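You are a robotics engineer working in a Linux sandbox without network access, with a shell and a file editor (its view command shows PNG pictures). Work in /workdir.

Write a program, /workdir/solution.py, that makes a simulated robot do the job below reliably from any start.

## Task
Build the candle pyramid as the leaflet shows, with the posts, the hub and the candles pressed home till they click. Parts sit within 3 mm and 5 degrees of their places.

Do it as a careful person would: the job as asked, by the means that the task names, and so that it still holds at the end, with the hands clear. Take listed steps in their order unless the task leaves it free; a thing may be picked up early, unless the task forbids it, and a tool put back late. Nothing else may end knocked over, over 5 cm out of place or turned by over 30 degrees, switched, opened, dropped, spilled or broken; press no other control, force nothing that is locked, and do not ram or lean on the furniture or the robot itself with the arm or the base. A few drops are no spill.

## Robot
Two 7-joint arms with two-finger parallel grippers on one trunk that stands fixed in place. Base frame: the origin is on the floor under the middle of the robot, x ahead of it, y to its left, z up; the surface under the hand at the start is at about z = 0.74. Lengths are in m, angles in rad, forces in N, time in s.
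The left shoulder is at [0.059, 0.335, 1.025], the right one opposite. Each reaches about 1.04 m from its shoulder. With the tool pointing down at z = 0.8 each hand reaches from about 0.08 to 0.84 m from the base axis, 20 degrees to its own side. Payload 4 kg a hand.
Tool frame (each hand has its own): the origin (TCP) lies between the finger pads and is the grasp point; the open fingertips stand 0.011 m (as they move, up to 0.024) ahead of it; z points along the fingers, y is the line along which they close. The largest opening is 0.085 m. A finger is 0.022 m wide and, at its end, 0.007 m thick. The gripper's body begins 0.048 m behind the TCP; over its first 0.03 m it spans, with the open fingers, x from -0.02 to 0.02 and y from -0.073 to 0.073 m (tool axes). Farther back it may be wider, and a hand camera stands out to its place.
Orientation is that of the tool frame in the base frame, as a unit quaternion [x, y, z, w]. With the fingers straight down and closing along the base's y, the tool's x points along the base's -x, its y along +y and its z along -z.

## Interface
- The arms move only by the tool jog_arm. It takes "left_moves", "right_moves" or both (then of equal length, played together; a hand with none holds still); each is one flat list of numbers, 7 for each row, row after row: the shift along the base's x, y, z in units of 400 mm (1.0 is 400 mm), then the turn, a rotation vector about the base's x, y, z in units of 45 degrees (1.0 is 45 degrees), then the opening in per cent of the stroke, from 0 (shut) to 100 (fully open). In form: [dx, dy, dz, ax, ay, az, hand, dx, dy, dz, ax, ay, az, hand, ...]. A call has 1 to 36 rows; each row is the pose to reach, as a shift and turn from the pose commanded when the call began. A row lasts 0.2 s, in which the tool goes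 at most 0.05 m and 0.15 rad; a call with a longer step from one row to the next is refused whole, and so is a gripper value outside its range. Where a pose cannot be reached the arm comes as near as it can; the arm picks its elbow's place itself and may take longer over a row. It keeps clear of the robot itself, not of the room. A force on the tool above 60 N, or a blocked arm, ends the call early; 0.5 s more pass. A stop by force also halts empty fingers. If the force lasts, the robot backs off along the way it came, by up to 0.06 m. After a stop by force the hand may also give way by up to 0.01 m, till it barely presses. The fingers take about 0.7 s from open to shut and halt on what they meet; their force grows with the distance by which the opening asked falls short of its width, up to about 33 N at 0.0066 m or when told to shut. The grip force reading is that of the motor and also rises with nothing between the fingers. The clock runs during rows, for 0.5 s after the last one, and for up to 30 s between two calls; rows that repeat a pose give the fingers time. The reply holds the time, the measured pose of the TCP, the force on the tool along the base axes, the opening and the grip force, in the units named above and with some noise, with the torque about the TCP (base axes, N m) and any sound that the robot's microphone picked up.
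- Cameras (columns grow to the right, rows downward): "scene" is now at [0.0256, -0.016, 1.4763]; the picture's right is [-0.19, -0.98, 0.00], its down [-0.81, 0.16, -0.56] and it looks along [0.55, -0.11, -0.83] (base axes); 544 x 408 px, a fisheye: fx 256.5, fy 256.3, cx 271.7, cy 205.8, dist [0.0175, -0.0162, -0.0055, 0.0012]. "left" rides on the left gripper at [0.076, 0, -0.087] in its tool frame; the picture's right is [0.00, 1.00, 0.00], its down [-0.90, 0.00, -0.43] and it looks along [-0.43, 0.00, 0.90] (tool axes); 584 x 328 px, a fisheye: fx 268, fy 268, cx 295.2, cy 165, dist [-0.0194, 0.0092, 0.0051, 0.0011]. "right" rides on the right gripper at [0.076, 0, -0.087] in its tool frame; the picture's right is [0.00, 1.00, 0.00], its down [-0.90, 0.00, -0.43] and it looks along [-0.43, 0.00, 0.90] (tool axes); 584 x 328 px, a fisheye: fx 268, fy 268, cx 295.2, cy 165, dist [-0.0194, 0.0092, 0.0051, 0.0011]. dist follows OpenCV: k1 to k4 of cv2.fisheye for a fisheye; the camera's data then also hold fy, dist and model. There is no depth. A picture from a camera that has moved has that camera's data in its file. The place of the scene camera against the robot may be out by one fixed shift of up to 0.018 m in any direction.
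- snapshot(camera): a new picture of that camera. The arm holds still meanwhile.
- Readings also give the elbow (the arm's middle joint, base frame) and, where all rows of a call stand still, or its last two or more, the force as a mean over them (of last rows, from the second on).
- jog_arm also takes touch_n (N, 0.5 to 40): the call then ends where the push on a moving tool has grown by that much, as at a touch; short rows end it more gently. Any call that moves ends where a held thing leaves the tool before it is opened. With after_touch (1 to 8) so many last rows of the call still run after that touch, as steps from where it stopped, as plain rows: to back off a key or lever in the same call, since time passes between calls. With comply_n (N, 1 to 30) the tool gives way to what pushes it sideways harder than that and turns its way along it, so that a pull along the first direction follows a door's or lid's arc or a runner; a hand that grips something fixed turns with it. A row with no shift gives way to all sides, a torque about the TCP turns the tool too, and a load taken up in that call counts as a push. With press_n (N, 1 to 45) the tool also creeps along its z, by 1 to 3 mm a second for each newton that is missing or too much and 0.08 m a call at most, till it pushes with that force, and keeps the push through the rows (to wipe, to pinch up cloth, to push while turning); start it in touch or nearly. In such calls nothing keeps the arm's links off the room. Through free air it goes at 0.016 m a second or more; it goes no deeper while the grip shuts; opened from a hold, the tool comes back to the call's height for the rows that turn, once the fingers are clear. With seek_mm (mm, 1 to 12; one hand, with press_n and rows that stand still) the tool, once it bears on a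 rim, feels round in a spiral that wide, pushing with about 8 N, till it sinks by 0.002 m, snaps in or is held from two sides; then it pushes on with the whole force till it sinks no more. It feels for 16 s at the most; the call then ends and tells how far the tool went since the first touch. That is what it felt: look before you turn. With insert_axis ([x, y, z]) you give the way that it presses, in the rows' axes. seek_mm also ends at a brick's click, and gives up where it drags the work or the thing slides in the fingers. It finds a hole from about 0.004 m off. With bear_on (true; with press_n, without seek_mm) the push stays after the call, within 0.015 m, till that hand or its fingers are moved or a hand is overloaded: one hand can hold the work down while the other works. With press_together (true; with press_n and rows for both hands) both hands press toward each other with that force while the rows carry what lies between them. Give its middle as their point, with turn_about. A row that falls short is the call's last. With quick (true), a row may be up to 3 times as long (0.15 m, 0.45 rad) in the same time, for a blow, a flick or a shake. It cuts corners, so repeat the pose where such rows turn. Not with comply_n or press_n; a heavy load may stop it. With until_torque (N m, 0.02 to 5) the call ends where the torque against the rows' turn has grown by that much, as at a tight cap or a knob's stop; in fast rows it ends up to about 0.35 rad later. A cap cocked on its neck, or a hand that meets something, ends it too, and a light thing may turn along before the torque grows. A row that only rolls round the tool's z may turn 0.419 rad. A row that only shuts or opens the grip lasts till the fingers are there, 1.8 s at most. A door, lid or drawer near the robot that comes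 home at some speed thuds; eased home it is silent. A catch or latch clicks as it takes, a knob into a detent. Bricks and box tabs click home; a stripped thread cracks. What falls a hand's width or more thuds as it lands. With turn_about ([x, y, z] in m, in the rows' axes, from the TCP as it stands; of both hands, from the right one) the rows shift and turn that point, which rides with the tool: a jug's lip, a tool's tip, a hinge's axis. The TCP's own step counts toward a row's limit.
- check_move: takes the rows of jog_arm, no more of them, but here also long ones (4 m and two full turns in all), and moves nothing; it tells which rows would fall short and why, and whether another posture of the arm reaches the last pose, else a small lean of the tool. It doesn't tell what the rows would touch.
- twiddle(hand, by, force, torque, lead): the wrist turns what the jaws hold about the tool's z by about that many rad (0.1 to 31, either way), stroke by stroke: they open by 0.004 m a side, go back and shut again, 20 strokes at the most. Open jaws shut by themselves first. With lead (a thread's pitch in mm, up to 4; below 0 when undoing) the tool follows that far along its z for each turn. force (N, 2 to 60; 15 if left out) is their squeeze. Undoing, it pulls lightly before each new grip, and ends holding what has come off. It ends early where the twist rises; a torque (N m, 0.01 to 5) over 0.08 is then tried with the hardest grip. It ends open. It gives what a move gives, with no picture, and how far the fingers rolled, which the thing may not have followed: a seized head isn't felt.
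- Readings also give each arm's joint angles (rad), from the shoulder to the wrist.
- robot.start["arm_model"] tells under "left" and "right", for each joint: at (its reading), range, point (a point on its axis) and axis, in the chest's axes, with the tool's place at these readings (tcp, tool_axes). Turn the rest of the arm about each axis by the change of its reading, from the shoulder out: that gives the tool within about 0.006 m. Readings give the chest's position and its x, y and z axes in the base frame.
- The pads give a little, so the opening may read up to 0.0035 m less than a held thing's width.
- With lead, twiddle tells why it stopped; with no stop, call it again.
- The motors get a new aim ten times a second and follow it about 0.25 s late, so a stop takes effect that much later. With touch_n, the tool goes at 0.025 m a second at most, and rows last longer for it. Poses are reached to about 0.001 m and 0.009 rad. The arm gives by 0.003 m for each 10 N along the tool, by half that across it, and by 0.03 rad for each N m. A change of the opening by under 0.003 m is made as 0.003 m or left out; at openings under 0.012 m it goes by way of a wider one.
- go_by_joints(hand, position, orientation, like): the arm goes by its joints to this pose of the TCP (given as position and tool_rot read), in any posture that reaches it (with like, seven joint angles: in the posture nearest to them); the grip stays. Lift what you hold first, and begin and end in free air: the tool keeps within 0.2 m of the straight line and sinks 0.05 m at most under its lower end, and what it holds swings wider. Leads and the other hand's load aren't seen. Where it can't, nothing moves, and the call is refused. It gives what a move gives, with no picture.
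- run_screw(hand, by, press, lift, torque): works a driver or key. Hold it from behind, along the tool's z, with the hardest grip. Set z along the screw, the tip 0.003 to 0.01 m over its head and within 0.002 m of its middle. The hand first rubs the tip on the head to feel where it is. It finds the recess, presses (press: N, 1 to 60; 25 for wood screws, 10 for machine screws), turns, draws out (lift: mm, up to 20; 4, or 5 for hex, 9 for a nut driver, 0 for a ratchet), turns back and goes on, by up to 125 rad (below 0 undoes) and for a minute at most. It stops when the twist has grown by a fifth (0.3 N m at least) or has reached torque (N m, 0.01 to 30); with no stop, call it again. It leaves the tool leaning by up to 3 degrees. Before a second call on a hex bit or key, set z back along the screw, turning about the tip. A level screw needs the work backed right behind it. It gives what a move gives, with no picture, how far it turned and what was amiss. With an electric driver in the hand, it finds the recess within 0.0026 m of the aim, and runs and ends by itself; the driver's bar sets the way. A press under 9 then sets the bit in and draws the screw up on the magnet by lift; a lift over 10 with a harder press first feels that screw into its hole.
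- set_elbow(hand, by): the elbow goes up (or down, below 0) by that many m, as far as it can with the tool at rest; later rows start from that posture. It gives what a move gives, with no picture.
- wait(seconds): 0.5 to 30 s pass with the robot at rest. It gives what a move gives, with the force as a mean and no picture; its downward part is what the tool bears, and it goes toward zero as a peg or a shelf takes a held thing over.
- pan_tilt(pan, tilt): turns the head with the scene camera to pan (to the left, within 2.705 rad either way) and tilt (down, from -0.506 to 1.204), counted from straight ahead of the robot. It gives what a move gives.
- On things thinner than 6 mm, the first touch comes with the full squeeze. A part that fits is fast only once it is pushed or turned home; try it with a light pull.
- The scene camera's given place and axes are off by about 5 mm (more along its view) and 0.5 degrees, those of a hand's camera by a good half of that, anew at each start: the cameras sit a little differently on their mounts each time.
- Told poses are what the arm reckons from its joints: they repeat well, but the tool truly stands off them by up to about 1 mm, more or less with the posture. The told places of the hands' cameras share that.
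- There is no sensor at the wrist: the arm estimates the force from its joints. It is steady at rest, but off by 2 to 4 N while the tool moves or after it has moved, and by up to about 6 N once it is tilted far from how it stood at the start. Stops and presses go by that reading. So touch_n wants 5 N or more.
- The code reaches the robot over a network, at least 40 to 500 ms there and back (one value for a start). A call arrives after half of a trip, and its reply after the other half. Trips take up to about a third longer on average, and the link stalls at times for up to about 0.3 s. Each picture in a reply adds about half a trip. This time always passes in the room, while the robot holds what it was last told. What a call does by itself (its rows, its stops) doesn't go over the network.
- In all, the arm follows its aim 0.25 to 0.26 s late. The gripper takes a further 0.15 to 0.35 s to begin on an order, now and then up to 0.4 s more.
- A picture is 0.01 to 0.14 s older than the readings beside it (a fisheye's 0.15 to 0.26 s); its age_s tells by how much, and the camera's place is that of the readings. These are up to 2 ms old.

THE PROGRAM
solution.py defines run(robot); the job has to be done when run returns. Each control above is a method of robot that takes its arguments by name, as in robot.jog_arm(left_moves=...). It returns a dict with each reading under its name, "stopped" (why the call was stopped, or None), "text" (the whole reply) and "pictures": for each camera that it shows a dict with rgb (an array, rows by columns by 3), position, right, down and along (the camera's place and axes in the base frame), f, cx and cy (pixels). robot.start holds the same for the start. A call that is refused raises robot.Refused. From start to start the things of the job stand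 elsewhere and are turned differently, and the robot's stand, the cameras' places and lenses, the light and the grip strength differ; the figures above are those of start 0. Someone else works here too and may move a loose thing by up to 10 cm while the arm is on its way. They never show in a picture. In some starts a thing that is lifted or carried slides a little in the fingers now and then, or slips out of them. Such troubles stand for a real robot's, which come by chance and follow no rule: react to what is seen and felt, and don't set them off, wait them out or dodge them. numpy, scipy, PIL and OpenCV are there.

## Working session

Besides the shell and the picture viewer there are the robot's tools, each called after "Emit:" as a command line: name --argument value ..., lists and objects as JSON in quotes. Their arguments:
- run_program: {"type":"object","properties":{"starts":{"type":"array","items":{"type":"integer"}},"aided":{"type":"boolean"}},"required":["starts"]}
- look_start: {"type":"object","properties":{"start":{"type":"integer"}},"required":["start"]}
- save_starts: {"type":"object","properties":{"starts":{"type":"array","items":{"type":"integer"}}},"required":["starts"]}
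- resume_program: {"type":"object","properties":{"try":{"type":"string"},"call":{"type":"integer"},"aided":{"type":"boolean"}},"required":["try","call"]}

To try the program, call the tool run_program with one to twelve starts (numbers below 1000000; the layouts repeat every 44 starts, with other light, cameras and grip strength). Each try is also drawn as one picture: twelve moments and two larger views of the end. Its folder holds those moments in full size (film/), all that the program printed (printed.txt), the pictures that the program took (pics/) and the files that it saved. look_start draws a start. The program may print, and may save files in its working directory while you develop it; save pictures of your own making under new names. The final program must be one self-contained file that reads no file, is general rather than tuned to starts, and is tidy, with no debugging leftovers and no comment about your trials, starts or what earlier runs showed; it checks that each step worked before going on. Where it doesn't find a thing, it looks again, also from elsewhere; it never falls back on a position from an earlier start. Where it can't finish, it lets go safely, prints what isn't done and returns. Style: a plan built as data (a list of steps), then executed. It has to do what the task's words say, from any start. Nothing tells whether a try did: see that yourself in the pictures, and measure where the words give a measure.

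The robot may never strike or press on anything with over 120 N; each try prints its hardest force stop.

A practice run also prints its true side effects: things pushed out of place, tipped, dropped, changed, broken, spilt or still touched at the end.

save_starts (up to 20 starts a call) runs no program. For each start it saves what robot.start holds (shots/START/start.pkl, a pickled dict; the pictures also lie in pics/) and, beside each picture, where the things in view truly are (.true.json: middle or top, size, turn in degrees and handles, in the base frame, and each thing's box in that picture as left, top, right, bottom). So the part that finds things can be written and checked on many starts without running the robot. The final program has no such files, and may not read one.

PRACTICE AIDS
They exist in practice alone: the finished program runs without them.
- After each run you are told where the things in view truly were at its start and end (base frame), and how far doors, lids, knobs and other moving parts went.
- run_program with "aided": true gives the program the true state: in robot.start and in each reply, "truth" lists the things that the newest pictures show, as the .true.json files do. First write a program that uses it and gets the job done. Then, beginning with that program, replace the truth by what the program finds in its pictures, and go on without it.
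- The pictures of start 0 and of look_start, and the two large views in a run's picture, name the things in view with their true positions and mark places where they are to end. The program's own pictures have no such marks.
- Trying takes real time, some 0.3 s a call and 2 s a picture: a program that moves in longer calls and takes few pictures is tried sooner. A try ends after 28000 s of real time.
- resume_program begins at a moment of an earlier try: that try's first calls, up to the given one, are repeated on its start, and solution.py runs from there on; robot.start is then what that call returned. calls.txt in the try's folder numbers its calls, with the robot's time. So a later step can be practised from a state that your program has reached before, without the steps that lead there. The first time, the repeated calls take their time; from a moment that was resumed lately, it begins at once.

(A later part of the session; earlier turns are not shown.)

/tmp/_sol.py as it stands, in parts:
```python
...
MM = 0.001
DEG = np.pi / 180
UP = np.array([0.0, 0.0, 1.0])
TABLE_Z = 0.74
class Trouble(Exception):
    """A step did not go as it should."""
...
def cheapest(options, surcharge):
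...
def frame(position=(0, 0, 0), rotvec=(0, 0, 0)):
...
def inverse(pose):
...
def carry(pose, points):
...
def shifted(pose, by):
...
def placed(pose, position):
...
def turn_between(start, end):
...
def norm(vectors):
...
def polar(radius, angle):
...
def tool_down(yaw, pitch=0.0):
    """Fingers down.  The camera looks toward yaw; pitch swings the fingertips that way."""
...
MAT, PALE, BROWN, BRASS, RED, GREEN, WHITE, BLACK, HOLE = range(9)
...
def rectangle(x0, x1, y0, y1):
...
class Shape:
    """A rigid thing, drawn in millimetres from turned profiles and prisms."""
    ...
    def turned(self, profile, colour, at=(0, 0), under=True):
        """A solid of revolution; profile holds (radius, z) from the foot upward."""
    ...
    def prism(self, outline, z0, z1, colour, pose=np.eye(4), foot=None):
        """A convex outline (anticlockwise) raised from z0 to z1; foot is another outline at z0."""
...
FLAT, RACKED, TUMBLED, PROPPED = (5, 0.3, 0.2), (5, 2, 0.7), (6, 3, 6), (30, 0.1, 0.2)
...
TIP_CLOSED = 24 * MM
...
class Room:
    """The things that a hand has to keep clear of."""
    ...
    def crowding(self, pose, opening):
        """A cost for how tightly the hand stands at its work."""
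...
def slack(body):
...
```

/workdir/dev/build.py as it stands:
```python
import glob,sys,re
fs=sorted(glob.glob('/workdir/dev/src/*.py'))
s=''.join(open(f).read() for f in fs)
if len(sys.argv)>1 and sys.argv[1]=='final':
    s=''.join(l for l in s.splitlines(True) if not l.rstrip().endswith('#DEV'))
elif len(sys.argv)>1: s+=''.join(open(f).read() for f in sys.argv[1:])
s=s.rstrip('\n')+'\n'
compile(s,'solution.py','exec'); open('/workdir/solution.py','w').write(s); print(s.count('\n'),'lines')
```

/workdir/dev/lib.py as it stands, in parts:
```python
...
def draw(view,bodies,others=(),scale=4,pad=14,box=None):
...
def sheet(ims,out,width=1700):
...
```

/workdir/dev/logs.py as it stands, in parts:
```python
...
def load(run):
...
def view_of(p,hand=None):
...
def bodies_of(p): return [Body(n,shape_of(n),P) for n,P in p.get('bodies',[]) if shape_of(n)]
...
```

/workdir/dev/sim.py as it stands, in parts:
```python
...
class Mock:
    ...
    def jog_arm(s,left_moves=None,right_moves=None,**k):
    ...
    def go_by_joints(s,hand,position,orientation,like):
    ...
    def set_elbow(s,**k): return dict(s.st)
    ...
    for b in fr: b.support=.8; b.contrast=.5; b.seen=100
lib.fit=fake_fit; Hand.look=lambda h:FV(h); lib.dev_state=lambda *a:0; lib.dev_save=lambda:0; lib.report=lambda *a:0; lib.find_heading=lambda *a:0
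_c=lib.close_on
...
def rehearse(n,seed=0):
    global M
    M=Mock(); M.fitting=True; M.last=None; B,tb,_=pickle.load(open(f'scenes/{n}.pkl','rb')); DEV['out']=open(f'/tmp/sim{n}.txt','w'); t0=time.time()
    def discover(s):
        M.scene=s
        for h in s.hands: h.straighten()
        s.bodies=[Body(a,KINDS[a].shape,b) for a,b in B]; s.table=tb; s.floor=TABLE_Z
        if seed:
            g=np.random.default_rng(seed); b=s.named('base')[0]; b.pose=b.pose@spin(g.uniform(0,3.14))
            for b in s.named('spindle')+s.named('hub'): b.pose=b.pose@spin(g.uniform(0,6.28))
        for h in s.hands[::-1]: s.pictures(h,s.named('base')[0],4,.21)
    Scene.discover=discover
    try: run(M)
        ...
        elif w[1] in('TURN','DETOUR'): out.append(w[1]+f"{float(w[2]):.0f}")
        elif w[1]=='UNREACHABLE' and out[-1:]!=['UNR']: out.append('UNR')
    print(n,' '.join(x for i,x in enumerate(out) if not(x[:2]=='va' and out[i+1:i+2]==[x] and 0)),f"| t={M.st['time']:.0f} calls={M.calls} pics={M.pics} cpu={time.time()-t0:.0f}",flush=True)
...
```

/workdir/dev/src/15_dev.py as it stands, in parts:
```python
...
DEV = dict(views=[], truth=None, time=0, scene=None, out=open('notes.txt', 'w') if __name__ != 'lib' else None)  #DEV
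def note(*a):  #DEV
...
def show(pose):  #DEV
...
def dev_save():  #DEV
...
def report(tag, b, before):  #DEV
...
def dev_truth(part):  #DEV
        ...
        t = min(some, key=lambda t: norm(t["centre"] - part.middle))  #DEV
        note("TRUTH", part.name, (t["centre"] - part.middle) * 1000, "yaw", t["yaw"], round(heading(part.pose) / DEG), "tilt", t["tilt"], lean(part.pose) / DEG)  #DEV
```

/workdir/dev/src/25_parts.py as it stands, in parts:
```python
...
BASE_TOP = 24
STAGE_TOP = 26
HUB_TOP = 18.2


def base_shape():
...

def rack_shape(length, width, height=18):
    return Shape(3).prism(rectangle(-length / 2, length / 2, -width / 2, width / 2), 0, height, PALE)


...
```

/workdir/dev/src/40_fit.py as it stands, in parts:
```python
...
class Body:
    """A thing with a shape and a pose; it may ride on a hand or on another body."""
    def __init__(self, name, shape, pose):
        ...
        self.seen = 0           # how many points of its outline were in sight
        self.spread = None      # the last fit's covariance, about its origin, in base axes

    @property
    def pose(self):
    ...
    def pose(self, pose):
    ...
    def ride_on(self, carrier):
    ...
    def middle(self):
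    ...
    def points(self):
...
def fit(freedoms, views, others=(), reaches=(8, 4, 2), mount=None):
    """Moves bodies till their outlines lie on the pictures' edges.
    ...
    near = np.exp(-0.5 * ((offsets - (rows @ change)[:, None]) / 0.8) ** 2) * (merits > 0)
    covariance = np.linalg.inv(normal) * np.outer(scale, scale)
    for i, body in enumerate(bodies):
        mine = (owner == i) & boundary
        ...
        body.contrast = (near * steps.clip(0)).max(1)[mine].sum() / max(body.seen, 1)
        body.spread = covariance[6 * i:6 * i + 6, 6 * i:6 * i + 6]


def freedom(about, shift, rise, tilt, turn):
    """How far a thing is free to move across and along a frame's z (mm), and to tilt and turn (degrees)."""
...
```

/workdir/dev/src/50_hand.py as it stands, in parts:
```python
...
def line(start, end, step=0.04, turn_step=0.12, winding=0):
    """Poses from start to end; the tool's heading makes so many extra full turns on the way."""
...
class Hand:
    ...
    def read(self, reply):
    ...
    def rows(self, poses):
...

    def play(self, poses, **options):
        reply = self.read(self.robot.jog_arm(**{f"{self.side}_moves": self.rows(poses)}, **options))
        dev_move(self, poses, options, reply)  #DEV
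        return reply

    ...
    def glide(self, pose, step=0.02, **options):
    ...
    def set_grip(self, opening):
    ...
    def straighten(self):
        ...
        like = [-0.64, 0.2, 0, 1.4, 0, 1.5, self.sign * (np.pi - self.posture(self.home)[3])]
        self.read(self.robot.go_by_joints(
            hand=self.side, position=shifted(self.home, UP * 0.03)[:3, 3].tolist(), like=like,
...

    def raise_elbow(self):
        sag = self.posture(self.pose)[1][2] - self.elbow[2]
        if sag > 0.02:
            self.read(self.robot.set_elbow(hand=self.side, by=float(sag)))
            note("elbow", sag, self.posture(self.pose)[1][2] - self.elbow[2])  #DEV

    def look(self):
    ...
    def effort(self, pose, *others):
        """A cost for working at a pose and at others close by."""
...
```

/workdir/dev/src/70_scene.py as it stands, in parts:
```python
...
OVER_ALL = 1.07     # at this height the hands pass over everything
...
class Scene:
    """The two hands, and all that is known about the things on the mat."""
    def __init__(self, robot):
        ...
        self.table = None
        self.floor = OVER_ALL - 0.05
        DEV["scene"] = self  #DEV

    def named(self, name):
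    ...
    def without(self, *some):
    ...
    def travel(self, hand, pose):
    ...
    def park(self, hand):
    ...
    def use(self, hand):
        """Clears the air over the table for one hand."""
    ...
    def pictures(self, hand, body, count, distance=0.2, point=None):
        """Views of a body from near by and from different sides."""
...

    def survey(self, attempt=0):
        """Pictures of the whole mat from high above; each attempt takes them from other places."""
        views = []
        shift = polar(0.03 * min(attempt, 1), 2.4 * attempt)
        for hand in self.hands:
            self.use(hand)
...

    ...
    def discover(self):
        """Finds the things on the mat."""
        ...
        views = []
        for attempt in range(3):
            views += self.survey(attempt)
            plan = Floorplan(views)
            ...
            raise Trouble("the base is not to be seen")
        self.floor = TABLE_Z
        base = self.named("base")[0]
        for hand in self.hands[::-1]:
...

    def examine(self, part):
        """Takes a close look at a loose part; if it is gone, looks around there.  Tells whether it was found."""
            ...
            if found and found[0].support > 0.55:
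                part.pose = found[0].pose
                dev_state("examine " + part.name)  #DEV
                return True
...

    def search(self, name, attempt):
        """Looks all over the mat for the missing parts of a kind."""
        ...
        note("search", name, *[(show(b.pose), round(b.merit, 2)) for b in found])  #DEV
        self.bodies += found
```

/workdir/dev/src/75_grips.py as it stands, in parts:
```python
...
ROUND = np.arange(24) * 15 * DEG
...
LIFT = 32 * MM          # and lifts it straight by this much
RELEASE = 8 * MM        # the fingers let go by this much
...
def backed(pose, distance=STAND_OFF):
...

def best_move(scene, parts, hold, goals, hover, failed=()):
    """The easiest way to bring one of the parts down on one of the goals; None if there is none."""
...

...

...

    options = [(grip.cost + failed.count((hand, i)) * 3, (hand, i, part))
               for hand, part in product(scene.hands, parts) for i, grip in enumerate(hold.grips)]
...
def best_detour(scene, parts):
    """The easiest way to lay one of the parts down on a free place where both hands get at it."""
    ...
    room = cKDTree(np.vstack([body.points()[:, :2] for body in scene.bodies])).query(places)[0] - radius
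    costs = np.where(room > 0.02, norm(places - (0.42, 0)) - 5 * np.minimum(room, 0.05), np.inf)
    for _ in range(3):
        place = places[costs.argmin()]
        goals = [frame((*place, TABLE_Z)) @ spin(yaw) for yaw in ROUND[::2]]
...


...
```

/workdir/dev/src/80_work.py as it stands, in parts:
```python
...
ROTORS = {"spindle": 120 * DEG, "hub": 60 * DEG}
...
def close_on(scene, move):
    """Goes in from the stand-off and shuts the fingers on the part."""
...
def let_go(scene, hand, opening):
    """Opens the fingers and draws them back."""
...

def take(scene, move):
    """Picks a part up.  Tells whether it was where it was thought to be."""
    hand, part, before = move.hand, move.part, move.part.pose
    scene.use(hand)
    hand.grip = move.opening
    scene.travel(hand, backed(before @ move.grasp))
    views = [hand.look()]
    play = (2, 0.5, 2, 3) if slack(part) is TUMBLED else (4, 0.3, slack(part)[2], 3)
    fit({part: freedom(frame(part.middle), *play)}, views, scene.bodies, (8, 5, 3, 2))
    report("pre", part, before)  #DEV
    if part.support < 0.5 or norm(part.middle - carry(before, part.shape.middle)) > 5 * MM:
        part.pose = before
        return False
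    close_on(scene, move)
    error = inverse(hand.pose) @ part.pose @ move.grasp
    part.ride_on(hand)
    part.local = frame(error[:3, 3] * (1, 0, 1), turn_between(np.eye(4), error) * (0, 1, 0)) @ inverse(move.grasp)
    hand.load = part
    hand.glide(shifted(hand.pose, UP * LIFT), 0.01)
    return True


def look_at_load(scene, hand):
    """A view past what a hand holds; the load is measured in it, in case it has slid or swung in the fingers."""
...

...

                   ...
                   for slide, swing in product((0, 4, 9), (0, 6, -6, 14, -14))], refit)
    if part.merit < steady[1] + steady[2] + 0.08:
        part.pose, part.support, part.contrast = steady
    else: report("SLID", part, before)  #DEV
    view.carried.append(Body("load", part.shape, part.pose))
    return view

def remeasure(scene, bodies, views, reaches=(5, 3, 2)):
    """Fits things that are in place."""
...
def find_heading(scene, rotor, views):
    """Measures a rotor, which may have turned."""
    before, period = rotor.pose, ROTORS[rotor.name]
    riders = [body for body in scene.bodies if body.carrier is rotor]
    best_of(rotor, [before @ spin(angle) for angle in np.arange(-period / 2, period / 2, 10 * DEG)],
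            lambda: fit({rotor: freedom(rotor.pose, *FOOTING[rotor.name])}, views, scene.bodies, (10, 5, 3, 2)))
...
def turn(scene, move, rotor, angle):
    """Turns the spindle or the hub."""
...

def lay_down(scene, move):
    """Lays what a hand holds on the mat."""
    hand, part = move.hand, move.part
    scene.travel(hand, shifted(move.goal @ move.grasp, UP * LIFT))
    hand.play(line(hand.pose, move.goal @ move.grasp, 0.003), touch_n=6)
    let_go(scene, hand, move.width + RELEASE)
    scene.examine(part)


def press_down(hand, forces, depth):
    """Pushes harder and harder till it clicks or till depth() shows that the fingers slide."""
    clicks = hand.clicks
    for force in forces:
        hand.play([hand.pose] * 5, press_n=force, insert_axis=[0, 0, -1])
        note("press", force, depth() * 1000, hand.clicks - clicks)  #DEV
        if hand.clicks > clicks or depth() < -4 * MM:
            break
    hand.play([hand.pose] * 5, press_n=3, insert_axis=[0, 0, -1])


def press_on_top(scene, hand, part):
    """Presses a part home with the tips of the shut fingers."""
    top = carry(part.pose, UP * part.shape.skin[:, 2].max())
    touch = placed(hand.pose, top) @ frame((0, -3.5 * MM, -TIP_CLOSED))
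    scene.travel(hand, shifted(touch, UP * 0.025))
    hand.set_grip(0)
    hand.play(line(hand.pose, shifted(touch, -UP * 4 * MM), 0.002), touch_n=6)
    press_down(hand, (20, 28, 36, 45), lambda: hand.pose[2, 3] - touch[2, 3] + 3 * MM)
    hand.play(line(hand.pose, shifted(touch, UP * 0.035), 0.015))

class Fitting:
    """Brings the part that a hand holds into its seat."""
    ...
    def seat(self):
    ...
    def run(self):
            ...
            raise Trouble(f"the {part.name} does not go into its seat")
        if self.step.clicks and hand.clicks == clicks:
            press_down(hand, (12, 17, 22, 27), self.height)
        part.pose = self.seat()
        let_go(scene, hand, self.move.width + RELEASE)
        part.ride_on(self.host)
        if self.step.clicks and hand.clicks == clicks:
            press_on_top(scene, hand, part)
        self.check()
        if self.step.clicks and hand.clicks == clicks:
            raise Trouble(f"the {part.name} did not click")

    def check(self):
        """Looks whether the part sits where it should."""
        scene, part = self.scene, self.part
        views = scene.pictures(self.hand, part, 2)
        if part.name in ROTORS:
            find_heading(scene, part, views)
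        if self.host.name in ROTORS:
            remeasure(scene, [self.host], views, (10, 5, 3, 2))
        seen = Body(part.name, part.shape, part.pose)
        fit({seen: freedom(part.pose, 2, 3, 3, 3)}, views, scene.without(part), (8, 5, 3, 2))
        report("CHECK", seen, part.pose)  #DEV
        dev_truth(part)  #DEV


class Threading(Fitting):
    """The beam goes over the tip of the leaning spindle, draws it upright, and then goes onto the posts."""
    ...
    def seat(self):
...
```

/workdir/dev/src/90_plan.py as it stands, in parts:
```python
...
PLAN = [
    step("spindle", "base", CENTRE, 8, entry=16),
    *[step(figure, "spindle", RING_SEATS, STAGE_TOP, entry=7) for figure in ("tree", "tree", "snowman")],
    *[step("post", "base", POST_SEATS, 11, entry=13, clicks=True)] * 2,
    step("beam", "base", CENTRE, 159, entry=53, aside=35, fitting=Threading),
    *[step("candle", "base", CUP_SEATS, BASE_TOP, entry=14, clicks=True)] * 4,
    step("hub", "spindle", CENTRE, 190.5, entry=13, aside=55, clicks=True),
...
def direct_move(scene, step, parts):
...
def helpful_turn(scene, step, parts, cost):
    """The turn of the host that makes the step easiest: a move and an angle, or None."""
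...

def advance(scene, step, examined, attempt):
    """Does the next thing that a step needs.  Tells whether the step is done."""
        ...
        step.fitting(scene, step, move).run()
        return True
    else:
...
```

```bash
cd /workdir/runs; for r in 014_start0 014_start4; do echo == $r; grep -v "   mv" $r/notes.txt | grep -E "TOUCH|CHECK|TRUTH|press|SLID|closed|TURN" | cut -c1-130; done; tail -42 014_start0/notes.txt | cut -c1-260
```

```text
== 014_start0
[194] closed spindle 8.00 of 7.60
[220] TOUCH spindle (0, 0) [ 1.2 -0.5 -0.2][-0.2 -0.3 -0.2]
[239] CHECK spindle [ 0. -0. -0.][-0.  -0.   0.1] sup 0.75 0.42 969
[239] TRUTH spindle [ 0.1 -0.8  1.2] yaw -113.00 8 tilt 0 0.11
[269] closed tree 19.90 of 20.80
[293] TOUCH tree (0, 0) [ 1.1 -1.5  0.2][ 0.1 -0.1  0.1]
[304] CHECK tree [-0.3  0.4 -0. ][0.4 0.1 0. ] sup 0.74 0.57 202
[304] TRUTH tree [-0.3 -0.5 -0.8] yaw 42.00 144 tilt 3 2.76
[325] closed tree 20.30 of 20.80
[340] TOUCH tree (0, 0) [-0.7  1.1 -1.6][ 0.1 -0.3 -0.2]
[359] CHECK tree [ 0.6  0.2 -0.1][ 0.2 -0.8 -0. ] sup 0.76 0.57 207
[359] TRUTH tree [ 0.3  0.2 -0.4] yaw -10.00 -37 tilt 3 3.59
[384] closed snowman 17.70 of 18.00
[403] TOUCH snowman (0, 0) [ 1.1  0.6 -3.7][-0.4  0.1  0.1]
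[422] CHECK snowman [-1.2  1.2 -2.5][-3.7  0.3  0.2] sup 0.80 0.49 236
[422] TRUTH snowman [-0.6  2.3 -1.5] yaw 46.00 67 tilt 4 2.70
[439] closed post 19.60 of 20.00
[454] TOUCH post (0, 0) [0.4 0.9 2.4][0.2 0.  0.2]
[456] press 12 1.13 1
[473] CHECK post [-0.7 -0.6  0.2][-0.1  0.2  0. ] sup 0.84 0.58 356
[473] TRUTH post [-0.4 -1.5  0.8] yaw -52.00 38 tilt 0 0.03
[499] closed post 19.60 of 20.00
[528] TOUCH post (0, 0) [-0.  -0.9  2.5][-0.3  0.3  0.3]
[529] press 12 2.35 0
[531] press 17 2.06 0
[533] press 22 0.96 1
[544] CHECK post [0.3 0.1 0.7][0.1 0.  0. ] sup 0.83 0.54 377
[544] TRUTH post [-0.1 -0.1  0.9] yaw 9.00 98 tilt 0 0.05
[561] closed beam 26.00 of 26.00
[588] TOUCH beam (0, 0) [0.3 0.3 0.5][-0.   0.3  0.1]
[600] CHECK beam [0.2 0.6 0.3][-0.   0.1  0.1] sup 0.81 0.46 275
[600] TRUTH beam [0.2 0.7 0.4] yaw -82.00 -82 tilt 0 0.07
[622] closed candle 14.10 of 13.80
[647] TOUCH candle (0, 0) [-0.   0.1  3.3][ 0.1 -0.3  0.2]
[649] press 12 2.98 0
[650] press 17 1.78 1
[668] CHECK candle [0.4 0.4 1.7][ 0.2 -0.1 -0. ] sup 0.83 0.50 147
[668] TRUTH candle [-0.3 -0.7  2.4] yaw 28.00 122 tilt 0 0.10
[686] closed candle 14.10 of 13.80
[705] TOUCH candle (0, 0) [0.3 0.3 2.2][ 0.3 -0.   0.1]
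[706] press 12 1.82 0
[708] press 17 0.73 1
[722] CHECK candle [-0.1 -0.8  1.5][-0.6  0.4 -0. ] sup 0.82 0.55 87
[722] TRUTH candle [-13.   90.3   1.9] yaw 28.00 -91 tilt 0 0.14
[738] closed candle 14.10 of 13.80
[747] SLID candle [-2.6 -9.2 -5.5][-11.    3.3  -0. ] sup 0.70 0.52 75
[750] SLID candle [-1.6 -3.9 -4.1][-4.5  1.5  0.1] sup 0.72 0.39 82
[755] TOUCH candle (0, 0) [ 0.1 -0.1  1.8][-0.1 -0.1 -0.1]
[757] press 12 1.69 0
[758] press 17 1.49 0
[760] press 22 1.30 0
[762] press 27 1.00 0
[775] press 20 -30.41 0
[790] CHECK candle [ 0.  -0.4 -0.1][ 1.1 -0.1  0. ] sup 0.50 0.01 63
[790] TRUTH candle [-124.9  -17.8    2.5] yaw 28.00 -46 tilt 0 0.08
== 014_start4
[211] closed spindle 8.10 of 7.60
[230] TOUCH spindle (0, 0) [ 0.6 -0.6  0.9][-0.1 -0.   0. ]
[247] CHECK spindle [-0.  0.  0.][ 0. -0. -0.] sup 0.79 0.41 991
[247] TRUTH spindle [-0.3  0.7 -0.1] yaw -37.00 -157 tilt 0 0.40
[261] closed tree 20.10 of 20.80
[279] TOUCH tree (0, 0) [-0.4 -0.7 -0.5][ 0.   0.3 -0.2]
[291] CHECK tree [ 0.4  0.1 -0.2][-0.3 -0.1 -0. ] sup 0.74 0.54 197
[291] TRUTH tree [-0.  -0.1  0.2] yaw -98.00 -52 tilt 4 3.67
[312] closed tree 20.50 of 20.80
[329] TOUCH tree (0, 0) [-0.1  0.6  4.4][ 0.3 -0.2 -0.2]
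[342] TOUCH tree (0, 0) [0.4 0.7 4. ][-0.1 -0.   0.2]
[355] TOUCH tree (1.8, 0) [ 0.4  2.5 -1.6][-0.4 -0.2  0.1]
[374] CHECK tree [ 0.2  0.2 -0.7][ 0.3 -0.3  0. ] sup 0.71 0.54 190
[374] TRUTH tree [ 0.2 -0.4 -0.2] yaw -88.00 -11 tilt 3 3.37
[404] closed snowman 17.70 of 18.00
[438] TOUCH snowman (0, 0) [0.2 0.1 3. ][ 0.1 -0.2  0.2]
[450] CHECK snowman [-0.4 -0.3  0. ][ 0.1 -0.1  0. ] sup 0.77 0.55 243
[450] TRUTH snowman [-0.6 -1.   1.2] yaw 36.00 110 tilt 3 2.94
[472] closed post 19.50 of 20.00
[492] TOUCH post (0, 0) [ 0.3 -0.4  2.4][-0.   0.1 -0. ]
[494] press 12 2.23 0
[496] press 17 1.33 1
[513] CHECK post [-0.4 -0.   0.5][-0.1  0.3 -0. ] sup 0.76 0.54 378
[513] TRUTH post [-0.1 -0.3  1.4] yaw 126.00 -142 tilt 0 0.21
[531] closed post 20.10 of 20.00
[550] TOUCH post (0, 0) [-0.3 -0.6  2.8][-0.1  0.3  0.4]
[552] press 12 2.66 0
[554] press 17 1.76 1
[572] CHECK post [-0.1 -0.2  0.9][-0.1  0.1 -0. ] sup 0.85 0.68 344
[572] TRUTH post [-1.  -0.2  1.6] yaw -143.00 -52 tilt 0 0.21
[583] closed beam 26.00 of 26.00
[604] TOUCH beam (0, 0) [-6.2  6.5 38.7][-0.1 -0.5  0.3]
[625] TOUCH beam (0, 0) [-0.2  0.3  0.3][-0.1  0.1 -0.2]
[641] CHECK beam [ 0.3  0.3 -0.4][-0.2  0.1 -0.1] sup 0.74 0.45 295
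[641] TRUTH beam [ 0.2 -0.   0.5] yaw -97.00 83 tilt 0 0.21
[654] closed candle 13.90 of 13.80
[680] TOUCH candle (0, 0) [-0.2  0.4  2.5][ 0.2  0.  -0.2]
[682] press 12 2.24 0
[684] press 17 1.04 1
[705] CHECK candle [-0.9 -0.1  1.9][-0.   0.7 -0. ] sup 0.79 0.65 147
[705] TRUTH candle [-0.6 -0.3  2.2] yaw 15.00 104 tilt 0 0.19
[717] closed candle 13.90 of 13.80
[736] SLID candle [ 8.4  2.9 -9.2][ 2.4 -7.7 -0.1] sup 0.73 0.51 79
[742] TOUCH candle (0, 0) [-0.6 -0.1  4.2][0.1 0.1 0.3]
[744] press 12 4.20 0
[746] press 17 4.19 0
[748] press 22 4.19 0
[749] press 27 3.79 0
[763] press 20 -24.25 0
[780] CHECK candle [ 3.1 -0.1 -0.7][-1.4  3.3  0. ] sup 0.31 0.10 100
[780] TRUTH candle [-12.3 -91.4   2.6] yaw 15.00 121 tilt 0 0.16
[734]    mv l 3 [479.  335.7 838.2] err [0.2 0.1 0.1][-0.2 -0.1  0.2] w 35.50 F [-0.1 -0.2  0.2]  
[736]    mv l 11 [491.7 312.3 808.3] err [-0.2  0.  -0.1][ 0.  -0.1 -0.1] w 35.50 F [ 0.6 -0.7  0.6] {'touch_n': 9} 
[738]    mv l 2 [491.6 312.4 808.5] err [-0.1  0.1  0.2][-0.   0.1 -0.1] w 14.10 F [ 0.3 -0.8  0.9]  
[738] closed candle 14.10 of 13.80
[740]    mv l 6 [491.3 312.6 840.3] err [-0.3  0.2 -0.2][ 0.1 -0.2 -0. ] w 14.10 F [ 0.4 -1.5 -0.5]  
[745]    mv l 22 [656.4 -52.1 863.9] err [ 0.4 -0.9 -0.1][0.1 0.2 0.3] w 14.10 F [-0.9 -0.5  0.1]  
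[747]    mv l 3 [656.3 -50.9 864.3] err [0.3 0.3 0.3][ 0.1  0.  -0.2] w 14.10 F [-0.2 -0.5  0.8]  
[747] held candle [0.5 0.5 0.7][ 0.7 -0.4 -0.1] sup 0.70 0.42 66
[747] SLID candle [-2.6 -9.2 -5.5][-11.    3.3  -0. ] sup 0.70 0.52 75
[747] host base [ 0.1 -0.  -0.5][-0.   0.   0.1] sup 0.64 0.38 293
[748]    mv l 4 [654.4 -55.5 870.8] err [-0.1  0.2 -0. ][-0.3 -0.1 -0.3] w 14.10 F [-0.4  0.4 -1. ]  
[750]    mv l 3 [654.  -55.9 857.8] err [-0.5 -0.2 -0. ][ 0.2 -0.1  0.2] w 14.10 F [ 1.8 -0.4  0.7]  
[750] held candle [-0.2  0.9  0.5][0.6 0.2 0.1] sup 0.61 0.39 75
[750] SLID candle [-1.6 -3.9 -4.1][-4.5  1.5  0.1] sup 0.72 0.39 82
[750] host base [-0.4 -0.3 -0.3][-0.   0.  -0.1] sup 0.65 0.43 565
[751]    mv l 3 [654.  -58.1 858.9] err [0.1 0.1 0.1][-0.1 -0.3 -0. ] w 14.10 F [-0.3 -0.4 -0.8]  
[752]    mv l 3 [654.1 -58.1 858.8] err [ 0.2  0.1 -0. ][-0.   0.3 -0.1] w 14.10 F [ 0.8 -0.9 -1.3]  
[755]    mv l 13 [653.8 -58.2 842.6] err [-0.1 -0.   8.8][-0.1 -0.1 -0.1] w 14.10 F [ 0.1  0.5 -0.2] {'touch_n': 6} stopped in row 12 (left hand): the force on the tool changed by as much as 
[755] TOUCH candle (0, 0) [ 0.1 -0.1  1.8][-0.1 -0.1 -0.1]
[757]    mv l 5 [654.1 -59.8 842.5] err [ 0.3 -1.6 -0.1][-0.2 -0.1 -0. ] w 14.10 F [-3.4  1.7 11.8] {'press_n': 12, 'insert_axis': [0, 0, -1]} 
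[757] press 12 1.69 0
[758]    mv l 5 [654.5 -61.1 842.3] err [ 0.4 -1.3 -0.2][-0.2 -0.1 -0. ] w 14.10 F [-3.3  0.7 16.1] {'press_n': 17, 'insert_axis': [0, 0, -1]} 
[758] press 17 1.49 0
[760]    mv l 5 [654.9 -62.4 842.1] err [ 0.4 -1.3 -0.2][-0.2 -0.2 -0.1] w 14.10 F [-3.6  0.3 21.7] {'press_n': 22, 'insert_axis': [0, 0, -1]} 
[760] press 22 1.30 0
[762]    mv l 5 [655.4 -63.5 841.8] err [ 0.5 -1.1 -0.3][-0.1 -0.2  0.1] w 14.10 F [-5.3  0.1 27.3] {'press_n': 27, 'insert_axis': [0, 0, -1]} 
[762] press 27 1.00 0
[763]    mv l 5 [654.8 -61.6 842.3] err [-0.6  1.9  0.5][ 0.2  0.4 -0. ] w 14.10 F [ 0.8 -2.2  3.6] {'press_n': 3, 'insert_axis': [0, 0, -1]} 
[765]    mv l 2 [654.8 -61.3 842.1] err [ 0.   0.3 -0.2][0. 0. 0.] w 21.70 F [ 0.1  0.6 -0.6]  
[767]    mv l 5 [658.7 -40.9 875.2] err [-0.5  3.2 -2.8][0.7 0.3 0.3] w 21.70 F [-0.4 -1.2 -0.4]  
[769]    mv l 7 [652.9 -47.3 882.9] err [-0.3 -0.1 -1.2][-0.  0.  0.] w 21.70 F [-0.5  1.1  0. ]  
[770]    mv l 2 [652.8 -47.3 882.9] err [-0.1  0.   0. ][0. 0. 0.] w 0.00 F [-0.6  1.1  0.1]  
[774]    mv l 14 [653.1 -47.9 854.8] err [-0.1 -0.7 -0.3][ 0.1 -0.1  0.2] w 0.00 F [ 1.8 -0.2 -0.4] {'touch_n': 6} 
[775]    mv l 5 [653.3 -47.2 825.7] err [  0.2   0.7 -29.1][-0.1  0.1 -0.2] w 0.00 F [ 0.9  0.2 -0.1] {'press_n': 20, 'insert_axis': [0, 0, -1]} 
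[775] press 20 -30.41 0
[777]    mv l 5 [653.3 -47.2 817.3] err [ 0.   0.  -8.4][0. 0. 0.] w 0.00 F [-0.4 -0.5  0.2] {'press_n': 3, 'insert_axis': [0, 0, -1]} 
[778]    mv l 6 [653.2 -47.1 894.4] err [0.  0.1 0.3][ 0.1 -0.2  0. ] w 0.00 F [0.1 0.1 0.9]  
[782]    mv l 13 [640.1  21.7 907.2] err [0.2 0.2 0.3][-0.3  0.1 -0.1] w 0.00 F [ 0.4 -1.3 -1.9]  
[788]    mv l 24 [649.1 -29.9 928.1] err [ 0.3 -1.  -0.1][-0.  -0.1 -0. ] w 0.00 F [-0.2 -1.7 -0.3]  
[790]    mv l 9 [650.2 -40.2 932.3] err [-0.6  0.2 -0.6][-0.   0.1  0.3] w 0.00 F [-0.4 -0.7  0.9]  
[790] CHECK candle [ 0.  -0.4 -0.1][ 1.1 -0.1  0. ] sup 0.50 0.01 63
[790] TRUTH candle [-124.9  -17.8    2.5] yaw 28.00 -46 tilt 0 0.08
```

```bash
cd /workdir/dev && python3 logs.py ../runs/014_start0 | tr -d "'" | cut -c1-4000 | sed 's/.*(7[0-9], l, pre beam)/…/' | tail -c 900; echo; python3 logs.py ../runs/014_start4 | tr -d "'" | tail -c 500
```

```text
 (28, l, CHECK spindle), (29, r, pre tree), (30, r, host spindle), (31, r, host spindle), (32, r, ), (33, r, CHECK tree), (34, r, pre tree), (35, r, host spindle), (36, r, host spindle), (37, r, ), (38, r, CHECK tree), (39, l, pre snowman), (40, l, host spindle), (41, l, host spindle), (42, l, ), (43, l, CHECK snowman), (44, l, pre post), (45, l, host base), (46, l, host base), (47, l, ), (48, l, CHECK post), (49, r, pre post), (50, r, host base), (51, r, host base), (52, r, ), (53, r, CHECK post), (54, r, pre beam), (55, r, held beam), (56, r, host post), (57, r, host post), (58, r, ), (59, r, CHECK beam), (60, l, pre candle), (61, l, host base), (62, l, host base), (63, l, ), (64, l, CHECK candle), (65, l, pre candle), (66, l, host base), (67, l, host base), (68, l, ), (69, l, CHECK candle), (70, l, pre candle), (71, l, host base), (72, l, host base), (73, l, ), (74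, l, CHECK candle)]

 l, host base), (51, l, ), (52, l, CHECK post), (53, l, pre post), (54, l, host base), (55, l, host base), (56, l, ), (57, l, CHECK post), (58, l, pre beam), (59, l, held beam), (60, l, host post), (61, l, host post), (62, l, held beam), (63, l, host post), (64, l, host post), (65, l, ), (66, l, CHECK beam), (67, l, pre candle), (68, l, host base), (69, l, host base), (70, l, ), (71, l, CHECK candle), (72, l, pre candle), (73, l, host base), (74, l, host base), (75, l, ), (76, l, CHECK candle)]
```

```bash
cd /workdir/dev && python3 - <<'E'
from logs import *
ims=[]
for run,idx in (('014_start0',(66,71,72)),('014_start4',(69,73,74))):
    L=load('../runs/'+run)
    for i in idx:
        p=L[i]; v=view_of(p); B=bodies_of(p)
        ims.append(draw(v,[b for b in B if b.name in('candle',)],B,scale=3,box=(200,130,390,328)))
sheet(ims,'/workdir/v/a.png',1760)
E
```

```text
(no output)
```

View /workdir/v/a.png

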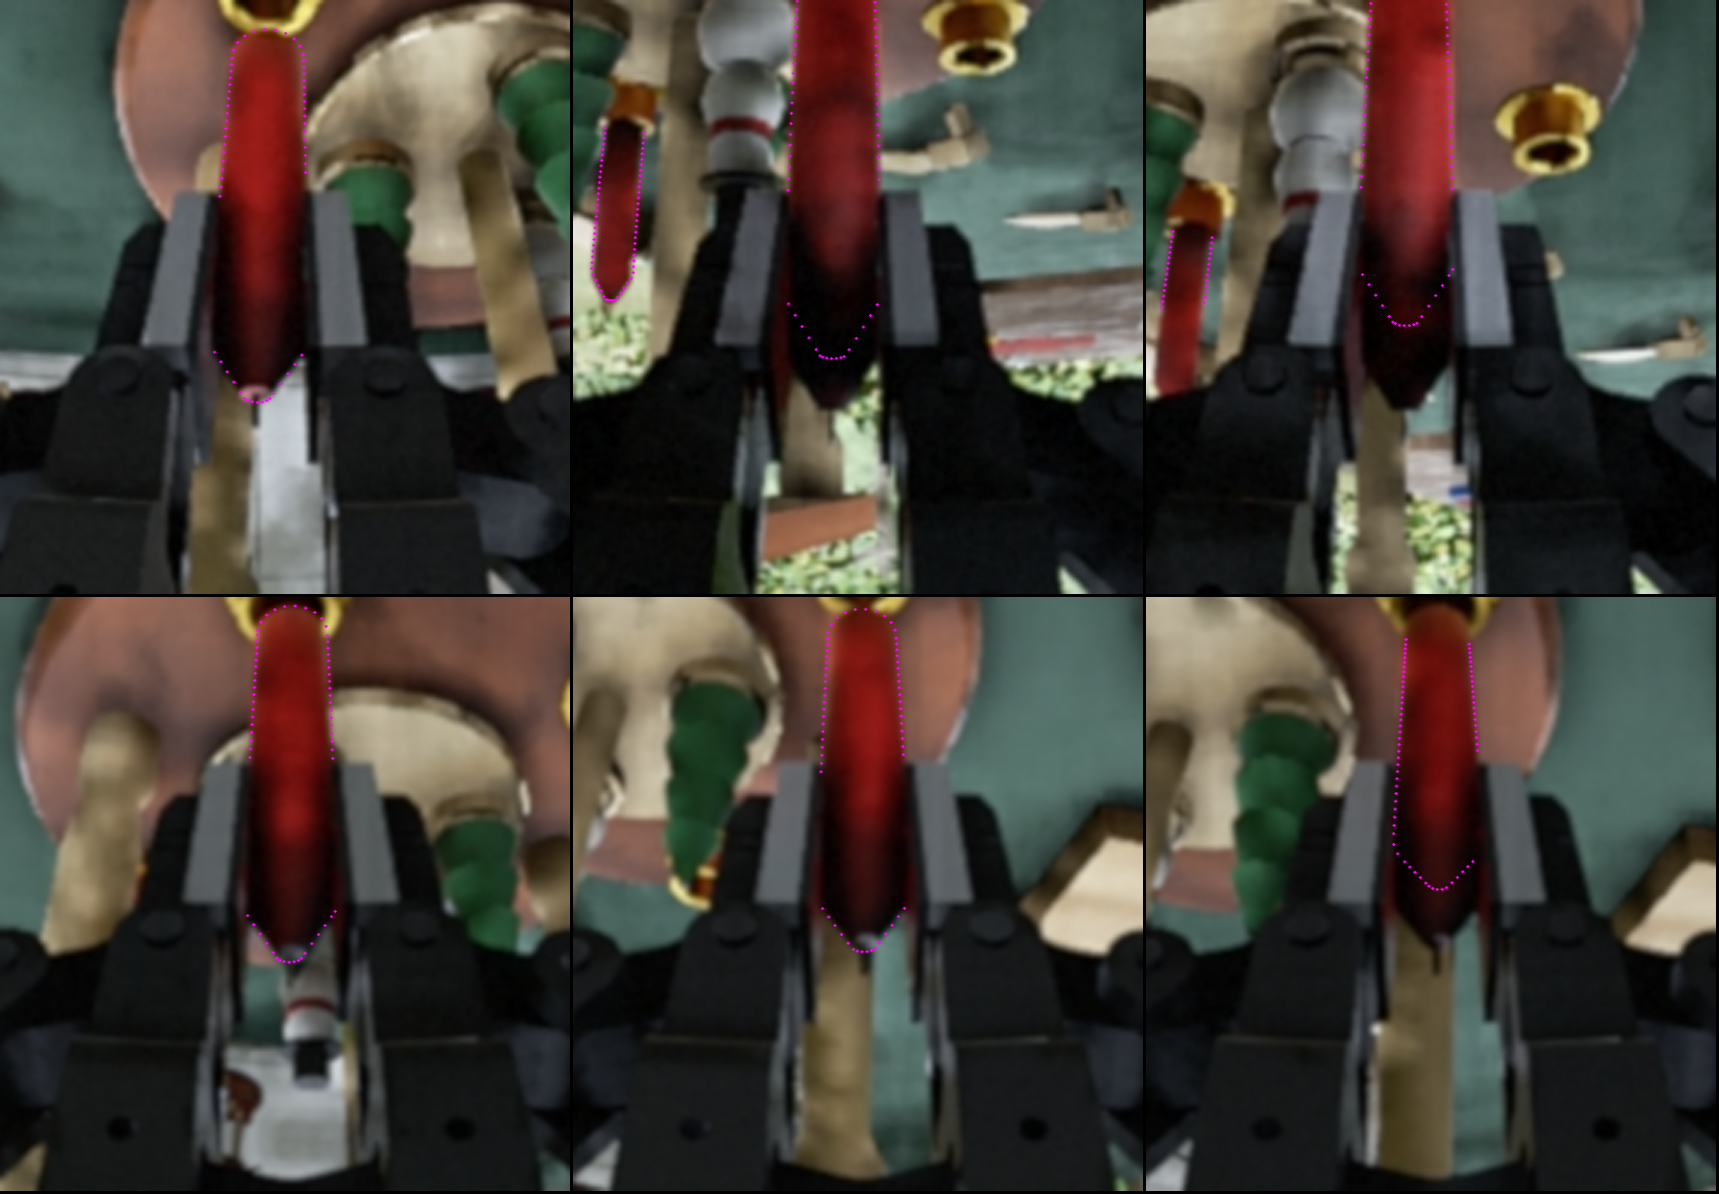

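```bash
cd /workdir/dev && python3 - <<'E'
def sub(p,a,b,n=1):
    p='src/'+p; s=open(p).read(); assert s.count(a)>=1,(p,a); open(p,'w').write(s.replace(a,b) if n==0 else s.replace(a,b,n))
def cut(p,a,b,new):
    p='src/'+p; s=open(p).read(); i=s.index(a); j=s.index(b,i) if b else len(s); open(p,'w').write(s[:i]+new+s[j:])
open('ed.py','w').write('''def sub(p,a,b,n=1):
    p='/workdir/dev/src/'+p; s=open(p).read(); assert s.count(a)>=1,(p,a); open(p,'w').write(s.replace(a,b) if n==0 else s.replace(a,b,n))
def cut(p,a,b,new):
    p='/workdir/dev/src/'+p; s=open(p).read(); i=s.index(a); j=s.index(b,i) if b else len(s); open(p,'w').write(s[:i]+new+s[j:])
''')
sub('40_fit.py',"        self.spread = None      # the last fit's covariance, about its origin, in base axes\n","        self.sure = True        # False where it needs a close look before it is handled\n")
sub('40_fit.py',"    covariance = np.linalg.inv(normal) * np.outer(scale, scale)\n","")
sub('40_fit.py',"        body.spread = covariance[6 * i:6 * i + 6, 6 * i:6 * i + 6]\n","")
# hand: refusals
sub('50_hand.py','''    def play(self, poses, **options):
        reply = self.read(self.robot.jog_arm(**{f"{self.side}_moves": self.rows(poses)}, **options))
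''','''    def call(self, control, **arguments):
        try:
            return self.read(control(**arguments))
        except self.robot.Refused as refusal:
            raise Trouble(f"the {self.side} arm refused: {refusal}") from None

    def play(self, poses, **options):
        reply = self.call(self.robot.jog_arm, **{f"{self.side}_moves": self.rows(poses)}, **options)
''')
cut('50_hand.py','        self.read(self.robot.go_by_joints(','    def raise_elbow','''        self.call(self.robot.go_by_joints, hand=self.side, position=(self.home[:3, 3] + UP * 0.03).tolist(),
                  orientation=Rotation.from_matrix(self.home[:3, :3]).as_quat().tolist(), like=like)

''')
sub('50_hand.py',"self.read(self.robot.set_elbow(hand=self.side, by=float(sag)))","self.call(self.robot.set_elbow, hand=self.side, by=float(sag))")
sub('70_scene.py',"                part.pose = found[0].pose\n","                part.pose, part.sure = found[0].pose, True\n")
sub('70_scene.py',"        self.bodies += found\n","        for part in found:\n            part.sure = False\n        self.bodies += found\n")
sub('70_scene.py',"        self.floor = TABLE_Z\n","        for body in self.bodies:\n            body.sure = slack(body) is not TUMBLED\n        self.floor = TABLE_Z\n")
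sub('15_dev.py','''        note("TRUTH"''','''        if norm(t["centre"] - part.middle) < 0.04: note("TRUTH"''')
sub('75_grips.py','''    costs = np.where(room > 0.02, norm''','''    aside = norm(places - scene.named("base")[0].middle[:2]) > SWEEP + radius + 0.04
    costs = np.where((room > 0.02) & aside, norm''')
sub('75_grips.py','def best_move(scene, parts, hold, goals, hover, failed=()):','def best_move(scene, parts, hold, goals, hover):')
sub('75_grips.py','grip.cost + failed.count((hand, i)) * 3,','grip.cost,')
sub('25_parts.py','HUB_TOP = 18.2\n','HUB_TOP = 18.2\nSWEEP = 0.117       # how far the vanes reach out over the base\n')
sub('25_parts.py','def rack_shape','''def pyramid_shape():
    """The room that the finished pyramid takes up, wherever its vanes stand."""
    shape = Shape().turned([(SWEEP / MM, 205), (SWEEP / MM, 233)], PALE)
    return shape.prism(rectangle(-85, 85, -13, 13), 0, 176, PALE).turned([(85, 0), (85, 100)], PALE)


def rack_shape''')
cut('80_work.py','def take(','def look_at_load','''def take(scene, move):
    """Picks a part up."""
    hand, part, before = move.hand, move.part, move.part.pose
    scene.use(hand)
    hand.grip = move.opening
    scene.travel(hand, backed(before @ move.grasp))
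    views = [hand.look()]
    play = (2, 0.5, 2, 3) if slack(part) is TUMBLED else (4, 0.3, slack(part)[2], 3)
    fit({part: freedom(frame(part.middle), *play)}, views, scene.bodies, (8, 5, 3, 2))
    report("pre", part, before); dev_truth(part)  #DEV
    if part.support < 0.5 or norm(part.middle - carry(before, part.shape.middle)) > 5 * MM:
        part.pose = before
        raise Trouble(f"the {part.name} is not where it was")
    close_on(scene, move)
    error = inverse(hand.pose) @ part.pose @ move.grasp
    part.ride_on(hand)
    part.local = frame(error[:3, 3] * (1, 0, 1), turn_between(np.eye(4), error) * (0, 1, 0)) @ inverse(move.grasp)
    hand.load = part
    hand.glide(shifted(hand.pose, UP * LIFT), 0.01)


''')
sub('80_work.py','''    if part.merit < steady[1] + steady[2] + 0.08:''','''    if part.merit < steady[1] + steady[2] + 0.3:''')
sub('80_work.py','''    view.carried.append(Body("load"''','''    dev_truth(part)  #DEV
    view.carried.append(Body("load"''')
sub('80_work.py','''    riders = [body for body in scene.bodies if body.carrier is rotor]\n''','')
cut('80_work.py','def lay_down','def press_down','''def lay_down(scene, move):
    """Lays what a hand holds on the mat, or back where it came from."""
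    hand, part = move.hand, move.part
    scene.travel(hand, shifted(move.goal @ inverse(part.local), UP * LIFT))
    look_at_load(scene, hand)
    end = move.goal @ inverse(part.local)
    hand.glide(shifted(end, UP * LIFT))
    hand.play(line(hand.pose, end, 0.003) + [end] * 2, touch_n=6)
    let_go(scene, hand, move.width + RELEASE)
    part.sure = False


def give_up(scene, move):
    """Frees a hand of its load after a mishap."""
    hand, part = move.hand, move.part
    try:
        hand.set_grip(0)
        if hand.opening > move.width / 2:
            lay_down(scene, move)
    finally:
        if hand.load:
            if hand.opening > move.width / 2:
                hand.play(line(hand.pose, shifted(hand.pose, -UP * 0.25), 0.008), touch_n=6)
            let_go(scene, hand, move.opening)
            part.pose = shifted(part.pose, UP * (TABLE_Z - part.points()[:, 2].min()))


''')
cut('80_work.py','def press_on_top','class Fitting','''def press_on_top(scene, part):
    """Presses a part home with the tips of the shut fingers."""
    room = Room(scene.without(part), TABLE_Z)
    top = carry(part.pose, UP * part.shape.skin[:, 2].max())
    tips = [(abs(pitch) / 5, placed(tool_down(yaw, pitch * DEG), top) @ frame((0, -3 * MM, -TIP_CLOSED)))
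            for yaw, pitch in product(ROUND, (0, 6, -6, 12, -12, 20))]
    options = [(cost + hand.effort(pose, shifted(pose, UP * 0.02)), (hand, pose))
               for hand in scene.hands for cost, pose in tips]
    best = cheapest(options, lambda option: room.crowding(option[1], 0))[1]
    if best is None:
        raise Trouble(f"no hand gets at the top of the {part.name}")
    hand, touch = best
    scene.use(hand)
    hand.set_grip(0)
    scene.travel(hand, shifted(touch, UP * 0.02))
    clicks = hand.clicks
    if hand.play(line(hand.pose, shifted(touch, -UP * 4 * MM), 0.002) + [shifted(touch, -UP * 4 * MM)] * 2, touch_n=6)["stopped"]:
        press_down(hand, (20, 28, 36, 45), lambda: hand.pose[2, 3] - touch[2, 3] + 3 * MM)
    hand.play(line(hand.pose, shifted(touch, UP * 0.02), 0.015))
    return hand.clicks > clicks


''')
cut('80_work.py','        if self.step.clicks and hand.clicks == clicks:\n            press_down','class Threading','''        if self.step.clicks and hand.clicks == clicks:
            press_down(hand, (12, 17, 22, 27), self.height)
        part.pose = self.seat()
        let_go(scene, hand, self.move.width + RELEASE)
        part.ride_on(self.host)
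        self.check()
        if self.step.clicks and hand.clicks == clicks and not any(press_on_top(scene, part) for _ in range(2)):
            part.ride_on(None)
            raise Trouble(f"the {part.name} did not click")

    def check(self):
        """Looks whether the part sits where it should."""
        scene, part = self.scene, self.part
        views = scene.pictures(self.hand, part, 2)
        if part.name in ROTORS:
            find_heading(scene, part, views)
        if self.host.name in ROTORS:
            remeasure(scene, [self.host], views, (10, 5, 3, 2))
        seen = Body(part.name, part.shape, part.pose)
        fit({seen: freedom(part.pose, 2, 3, 3, 3)}, views, scene.without(part), (8, 5, 3, 2))
        report("CHECK", seen, part.pose)  #DEV
        dev_truth(part)  #DEV


''')
sub('90_plan.py','CUP_SEATS, BASE_TOP, entry=14','CUP_SEATS, 25.5, entry=12.5')
cut('90_plan.py','def advance(',None,'''def transfer(scene, move, deliver):
    """Takes a part and delivers it; after a mishap the hand is free again and the part needs a new look."""
    origin = move.part.pose
    try:
        take(scene, move)
        deliver()
    except Trouble:
        move.part.sure = move.part.carrier not in (None, move.hand)
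        if move.hand.load:
            give_up(scene, move._replace(goal=origin))
        raise


def detour(scene, parts):
    move = best_detour(scene, parts)
    if move is None:
        for part in parts:
            part.sure = False
        raise Trouble(f"no hand gets at the {parts[0].name}")
    note("DETOUR", move.cost, move.hand.side, show(move.part.pose), show(move.goal))  #DEV
    transfer(scene, move, lambda: lay_down(scene, move))


def make_room(scene):
    """Moves a vane that the finished pyramid would keep the hands from.  Tells whether there is none."""
    base, future = scene.named("base")[0], copy.copy(scene)
    future.bodies = scene.bodies + [Body("pyramid", pyramid_shape(), base.pose)]
    for vane in scene.named("vane"):
        if norm(vane.pose[:2, 3] - base.pose[:2, 3]) < SWEEP + 0.12:
            later, now = best_detour(future, [vane]), best_detour(scene, [vane])
            if now and (later is None or later.cost > now.cost + 4):
                detour(scene, [vane])
                return False
    return True


def advance(scene, step):
    """Does the next thing that a step needs.  Tells whether the step is done."""
    parts = [part for part in scene.named(step.part) if part.carrier is None]
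    if not parts:
        scene.search(step.part)
        return False
    move = direct_move(scene, step, parts)
    note("PLAN", step.part, *([move.cost, move.hand.side, show(move.part.pose @ move.grasp), show(move.goal @ move.grasp), move.opening * 1000] if move else []))  #DEV
    turning = helpful_turn(scene, step, parts, move.cost if move else np.inf)
    if turning:
        note("TURN", turning[0].cost, turning[0].part.name, turning[1] / DEG)  #DEV
        turn(scene, turning[0], scene.named(step.host)[0], turning[1])
    elif move:
        transfer(scene, move, step.fitting(scene, step, move).run)
        return True
    else:
        detour(scene, parts)
    return False


def persist(scene, action):
    """Repeats an action till it tells that it is done.  Tells whether it came to that."""
    for _ in range(12):
        try:
            for body in [body for body in scene.bodies if not body.sure]:
                scene.examine(body)
            if action():
                return True
        except Trouble as trouble:
            note("TROUBLE", trouble)  #DEV
    return False


def run(robot):
    scene = Scene(robot)
    try:
        scene.discover()
        persist(scene, lambda: make_room(scene))
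        for step in PLAN:
            if not persist(scene, lambda: advance(scene, step)):
                raise Trouble(f"the {step.part} is not in place")
        for hand in scene.hands:
            scene.park(hand)
    except Trouble as trouble:
        print("Not finished:", trouble)
    finally:  #DEV
        dev_save()  #DEV
''')
sub('70_scene.py','def survey(self, attempt=0):\n        """Pictures of the whole mat from high above; each attempt takes them from other places."""\n        views = []\n        shift = polar(0.03 * min(attempt, 1), 2.4 * attempt)\n',
 'def survey(self):\n        """Pictures of the whole mat from high above, from other places each time."""\n        views = []\n        shift = polar(0.03 * min(self.surveys, 1), 2.4 * self.surveys)\n        self.surveys += 1\n')
sub('70_scene.py','        self.floor = OVER_ALL - 0.05\n','        self.floor = OVER_ALL - 0.05\n        self.surveys = 0\n')
sub('70_scene.py','for attempt in range(3):\n            views += self.survey(attempt)','for _ in range(3):\n            views += self.survey()')
sub('70_scene.py','def search(self, name, attempt)','def search(self, name)')
sub('70_scene.py','self.survey(attempt)','self.survey()')
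E
sed -i 's/^    return True$/    part.sure=True; return True/' sim.py
sed -i "s/^lib.fit=fake_fit;/lib.dev_truth=lambda p:0; lib.fit=fake_fit;/" sim.py
sed -i "s/elif w\[1\]=='UNREACHABLE'/elif w[1]=='TROUBLE': out.append('['+' '.join(w[2:])+']')\n        elif w[1]=='UNREACHABLE'/" sim.py
export OMP_NUM_THREADS=1; (python3 sim.py 5 0 & python3 sim.py 11 16; wait)
```

```text
11 DETOUR15 sp2l tr3l tr4l sn- TURN4 sn3l po2l po3l be4l ca2l ca2l ca7l ca- DETOUR1 ca8r hu2l va4r va4r va7r va9r va- DETOUR2 va4l va- DETOUR3 va- DETOUR2 va7l | t=1316 calls=489 pics=134 cpu=49
Not finished: the vane is not in place
5 sp3l tr3r tr3l sn- TURN1 sn3r po3l po4r be2r ca2l ca2r ca7r ca10r hu2r va2r va4r va5r va- DETOUR2 va5r va- DETOUR3 va3r va- [no hand gets at the vane] va- [no hand gets at the vane] va- [no hand gets at the vane] va- [no hand gets at the vane] va- [no hand gets at the vane] va- [no hand gets at the vane] va- [no hand gets at the vane] va- [no hand gets at the vane] va- [no hand gets at the vane] va- [no hand gets at the vane] va- [no hand gets at the vane] va- [no hand gets at the vane] | t=1321 calls=465 pics=146 cpu=74
16 sp1l tr3l tr3l sn4l po1l po1l be2r ca2l ca2l ca2l ca2l hu1l va2r va2r va2r va6r [there is no free way for the right hand] va6r va- TURN1 va8l va- DETOUR3 va2l | t=1012 calls=390 pics=117 cpu=35
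0 sp3l tr3l tr4r sn3l po2l po3r be3r ca2l ca2l ca6r ca6l hu1r va2r va2r va2r va5r va- TURN1 va6r va- DETOUR4 va- TURN1 va5r | t=1176 calls=439 pics=117 cpu=68
```

```bash
cd /workdir/dev && python3 build.py
```

```text
1880 lines
```

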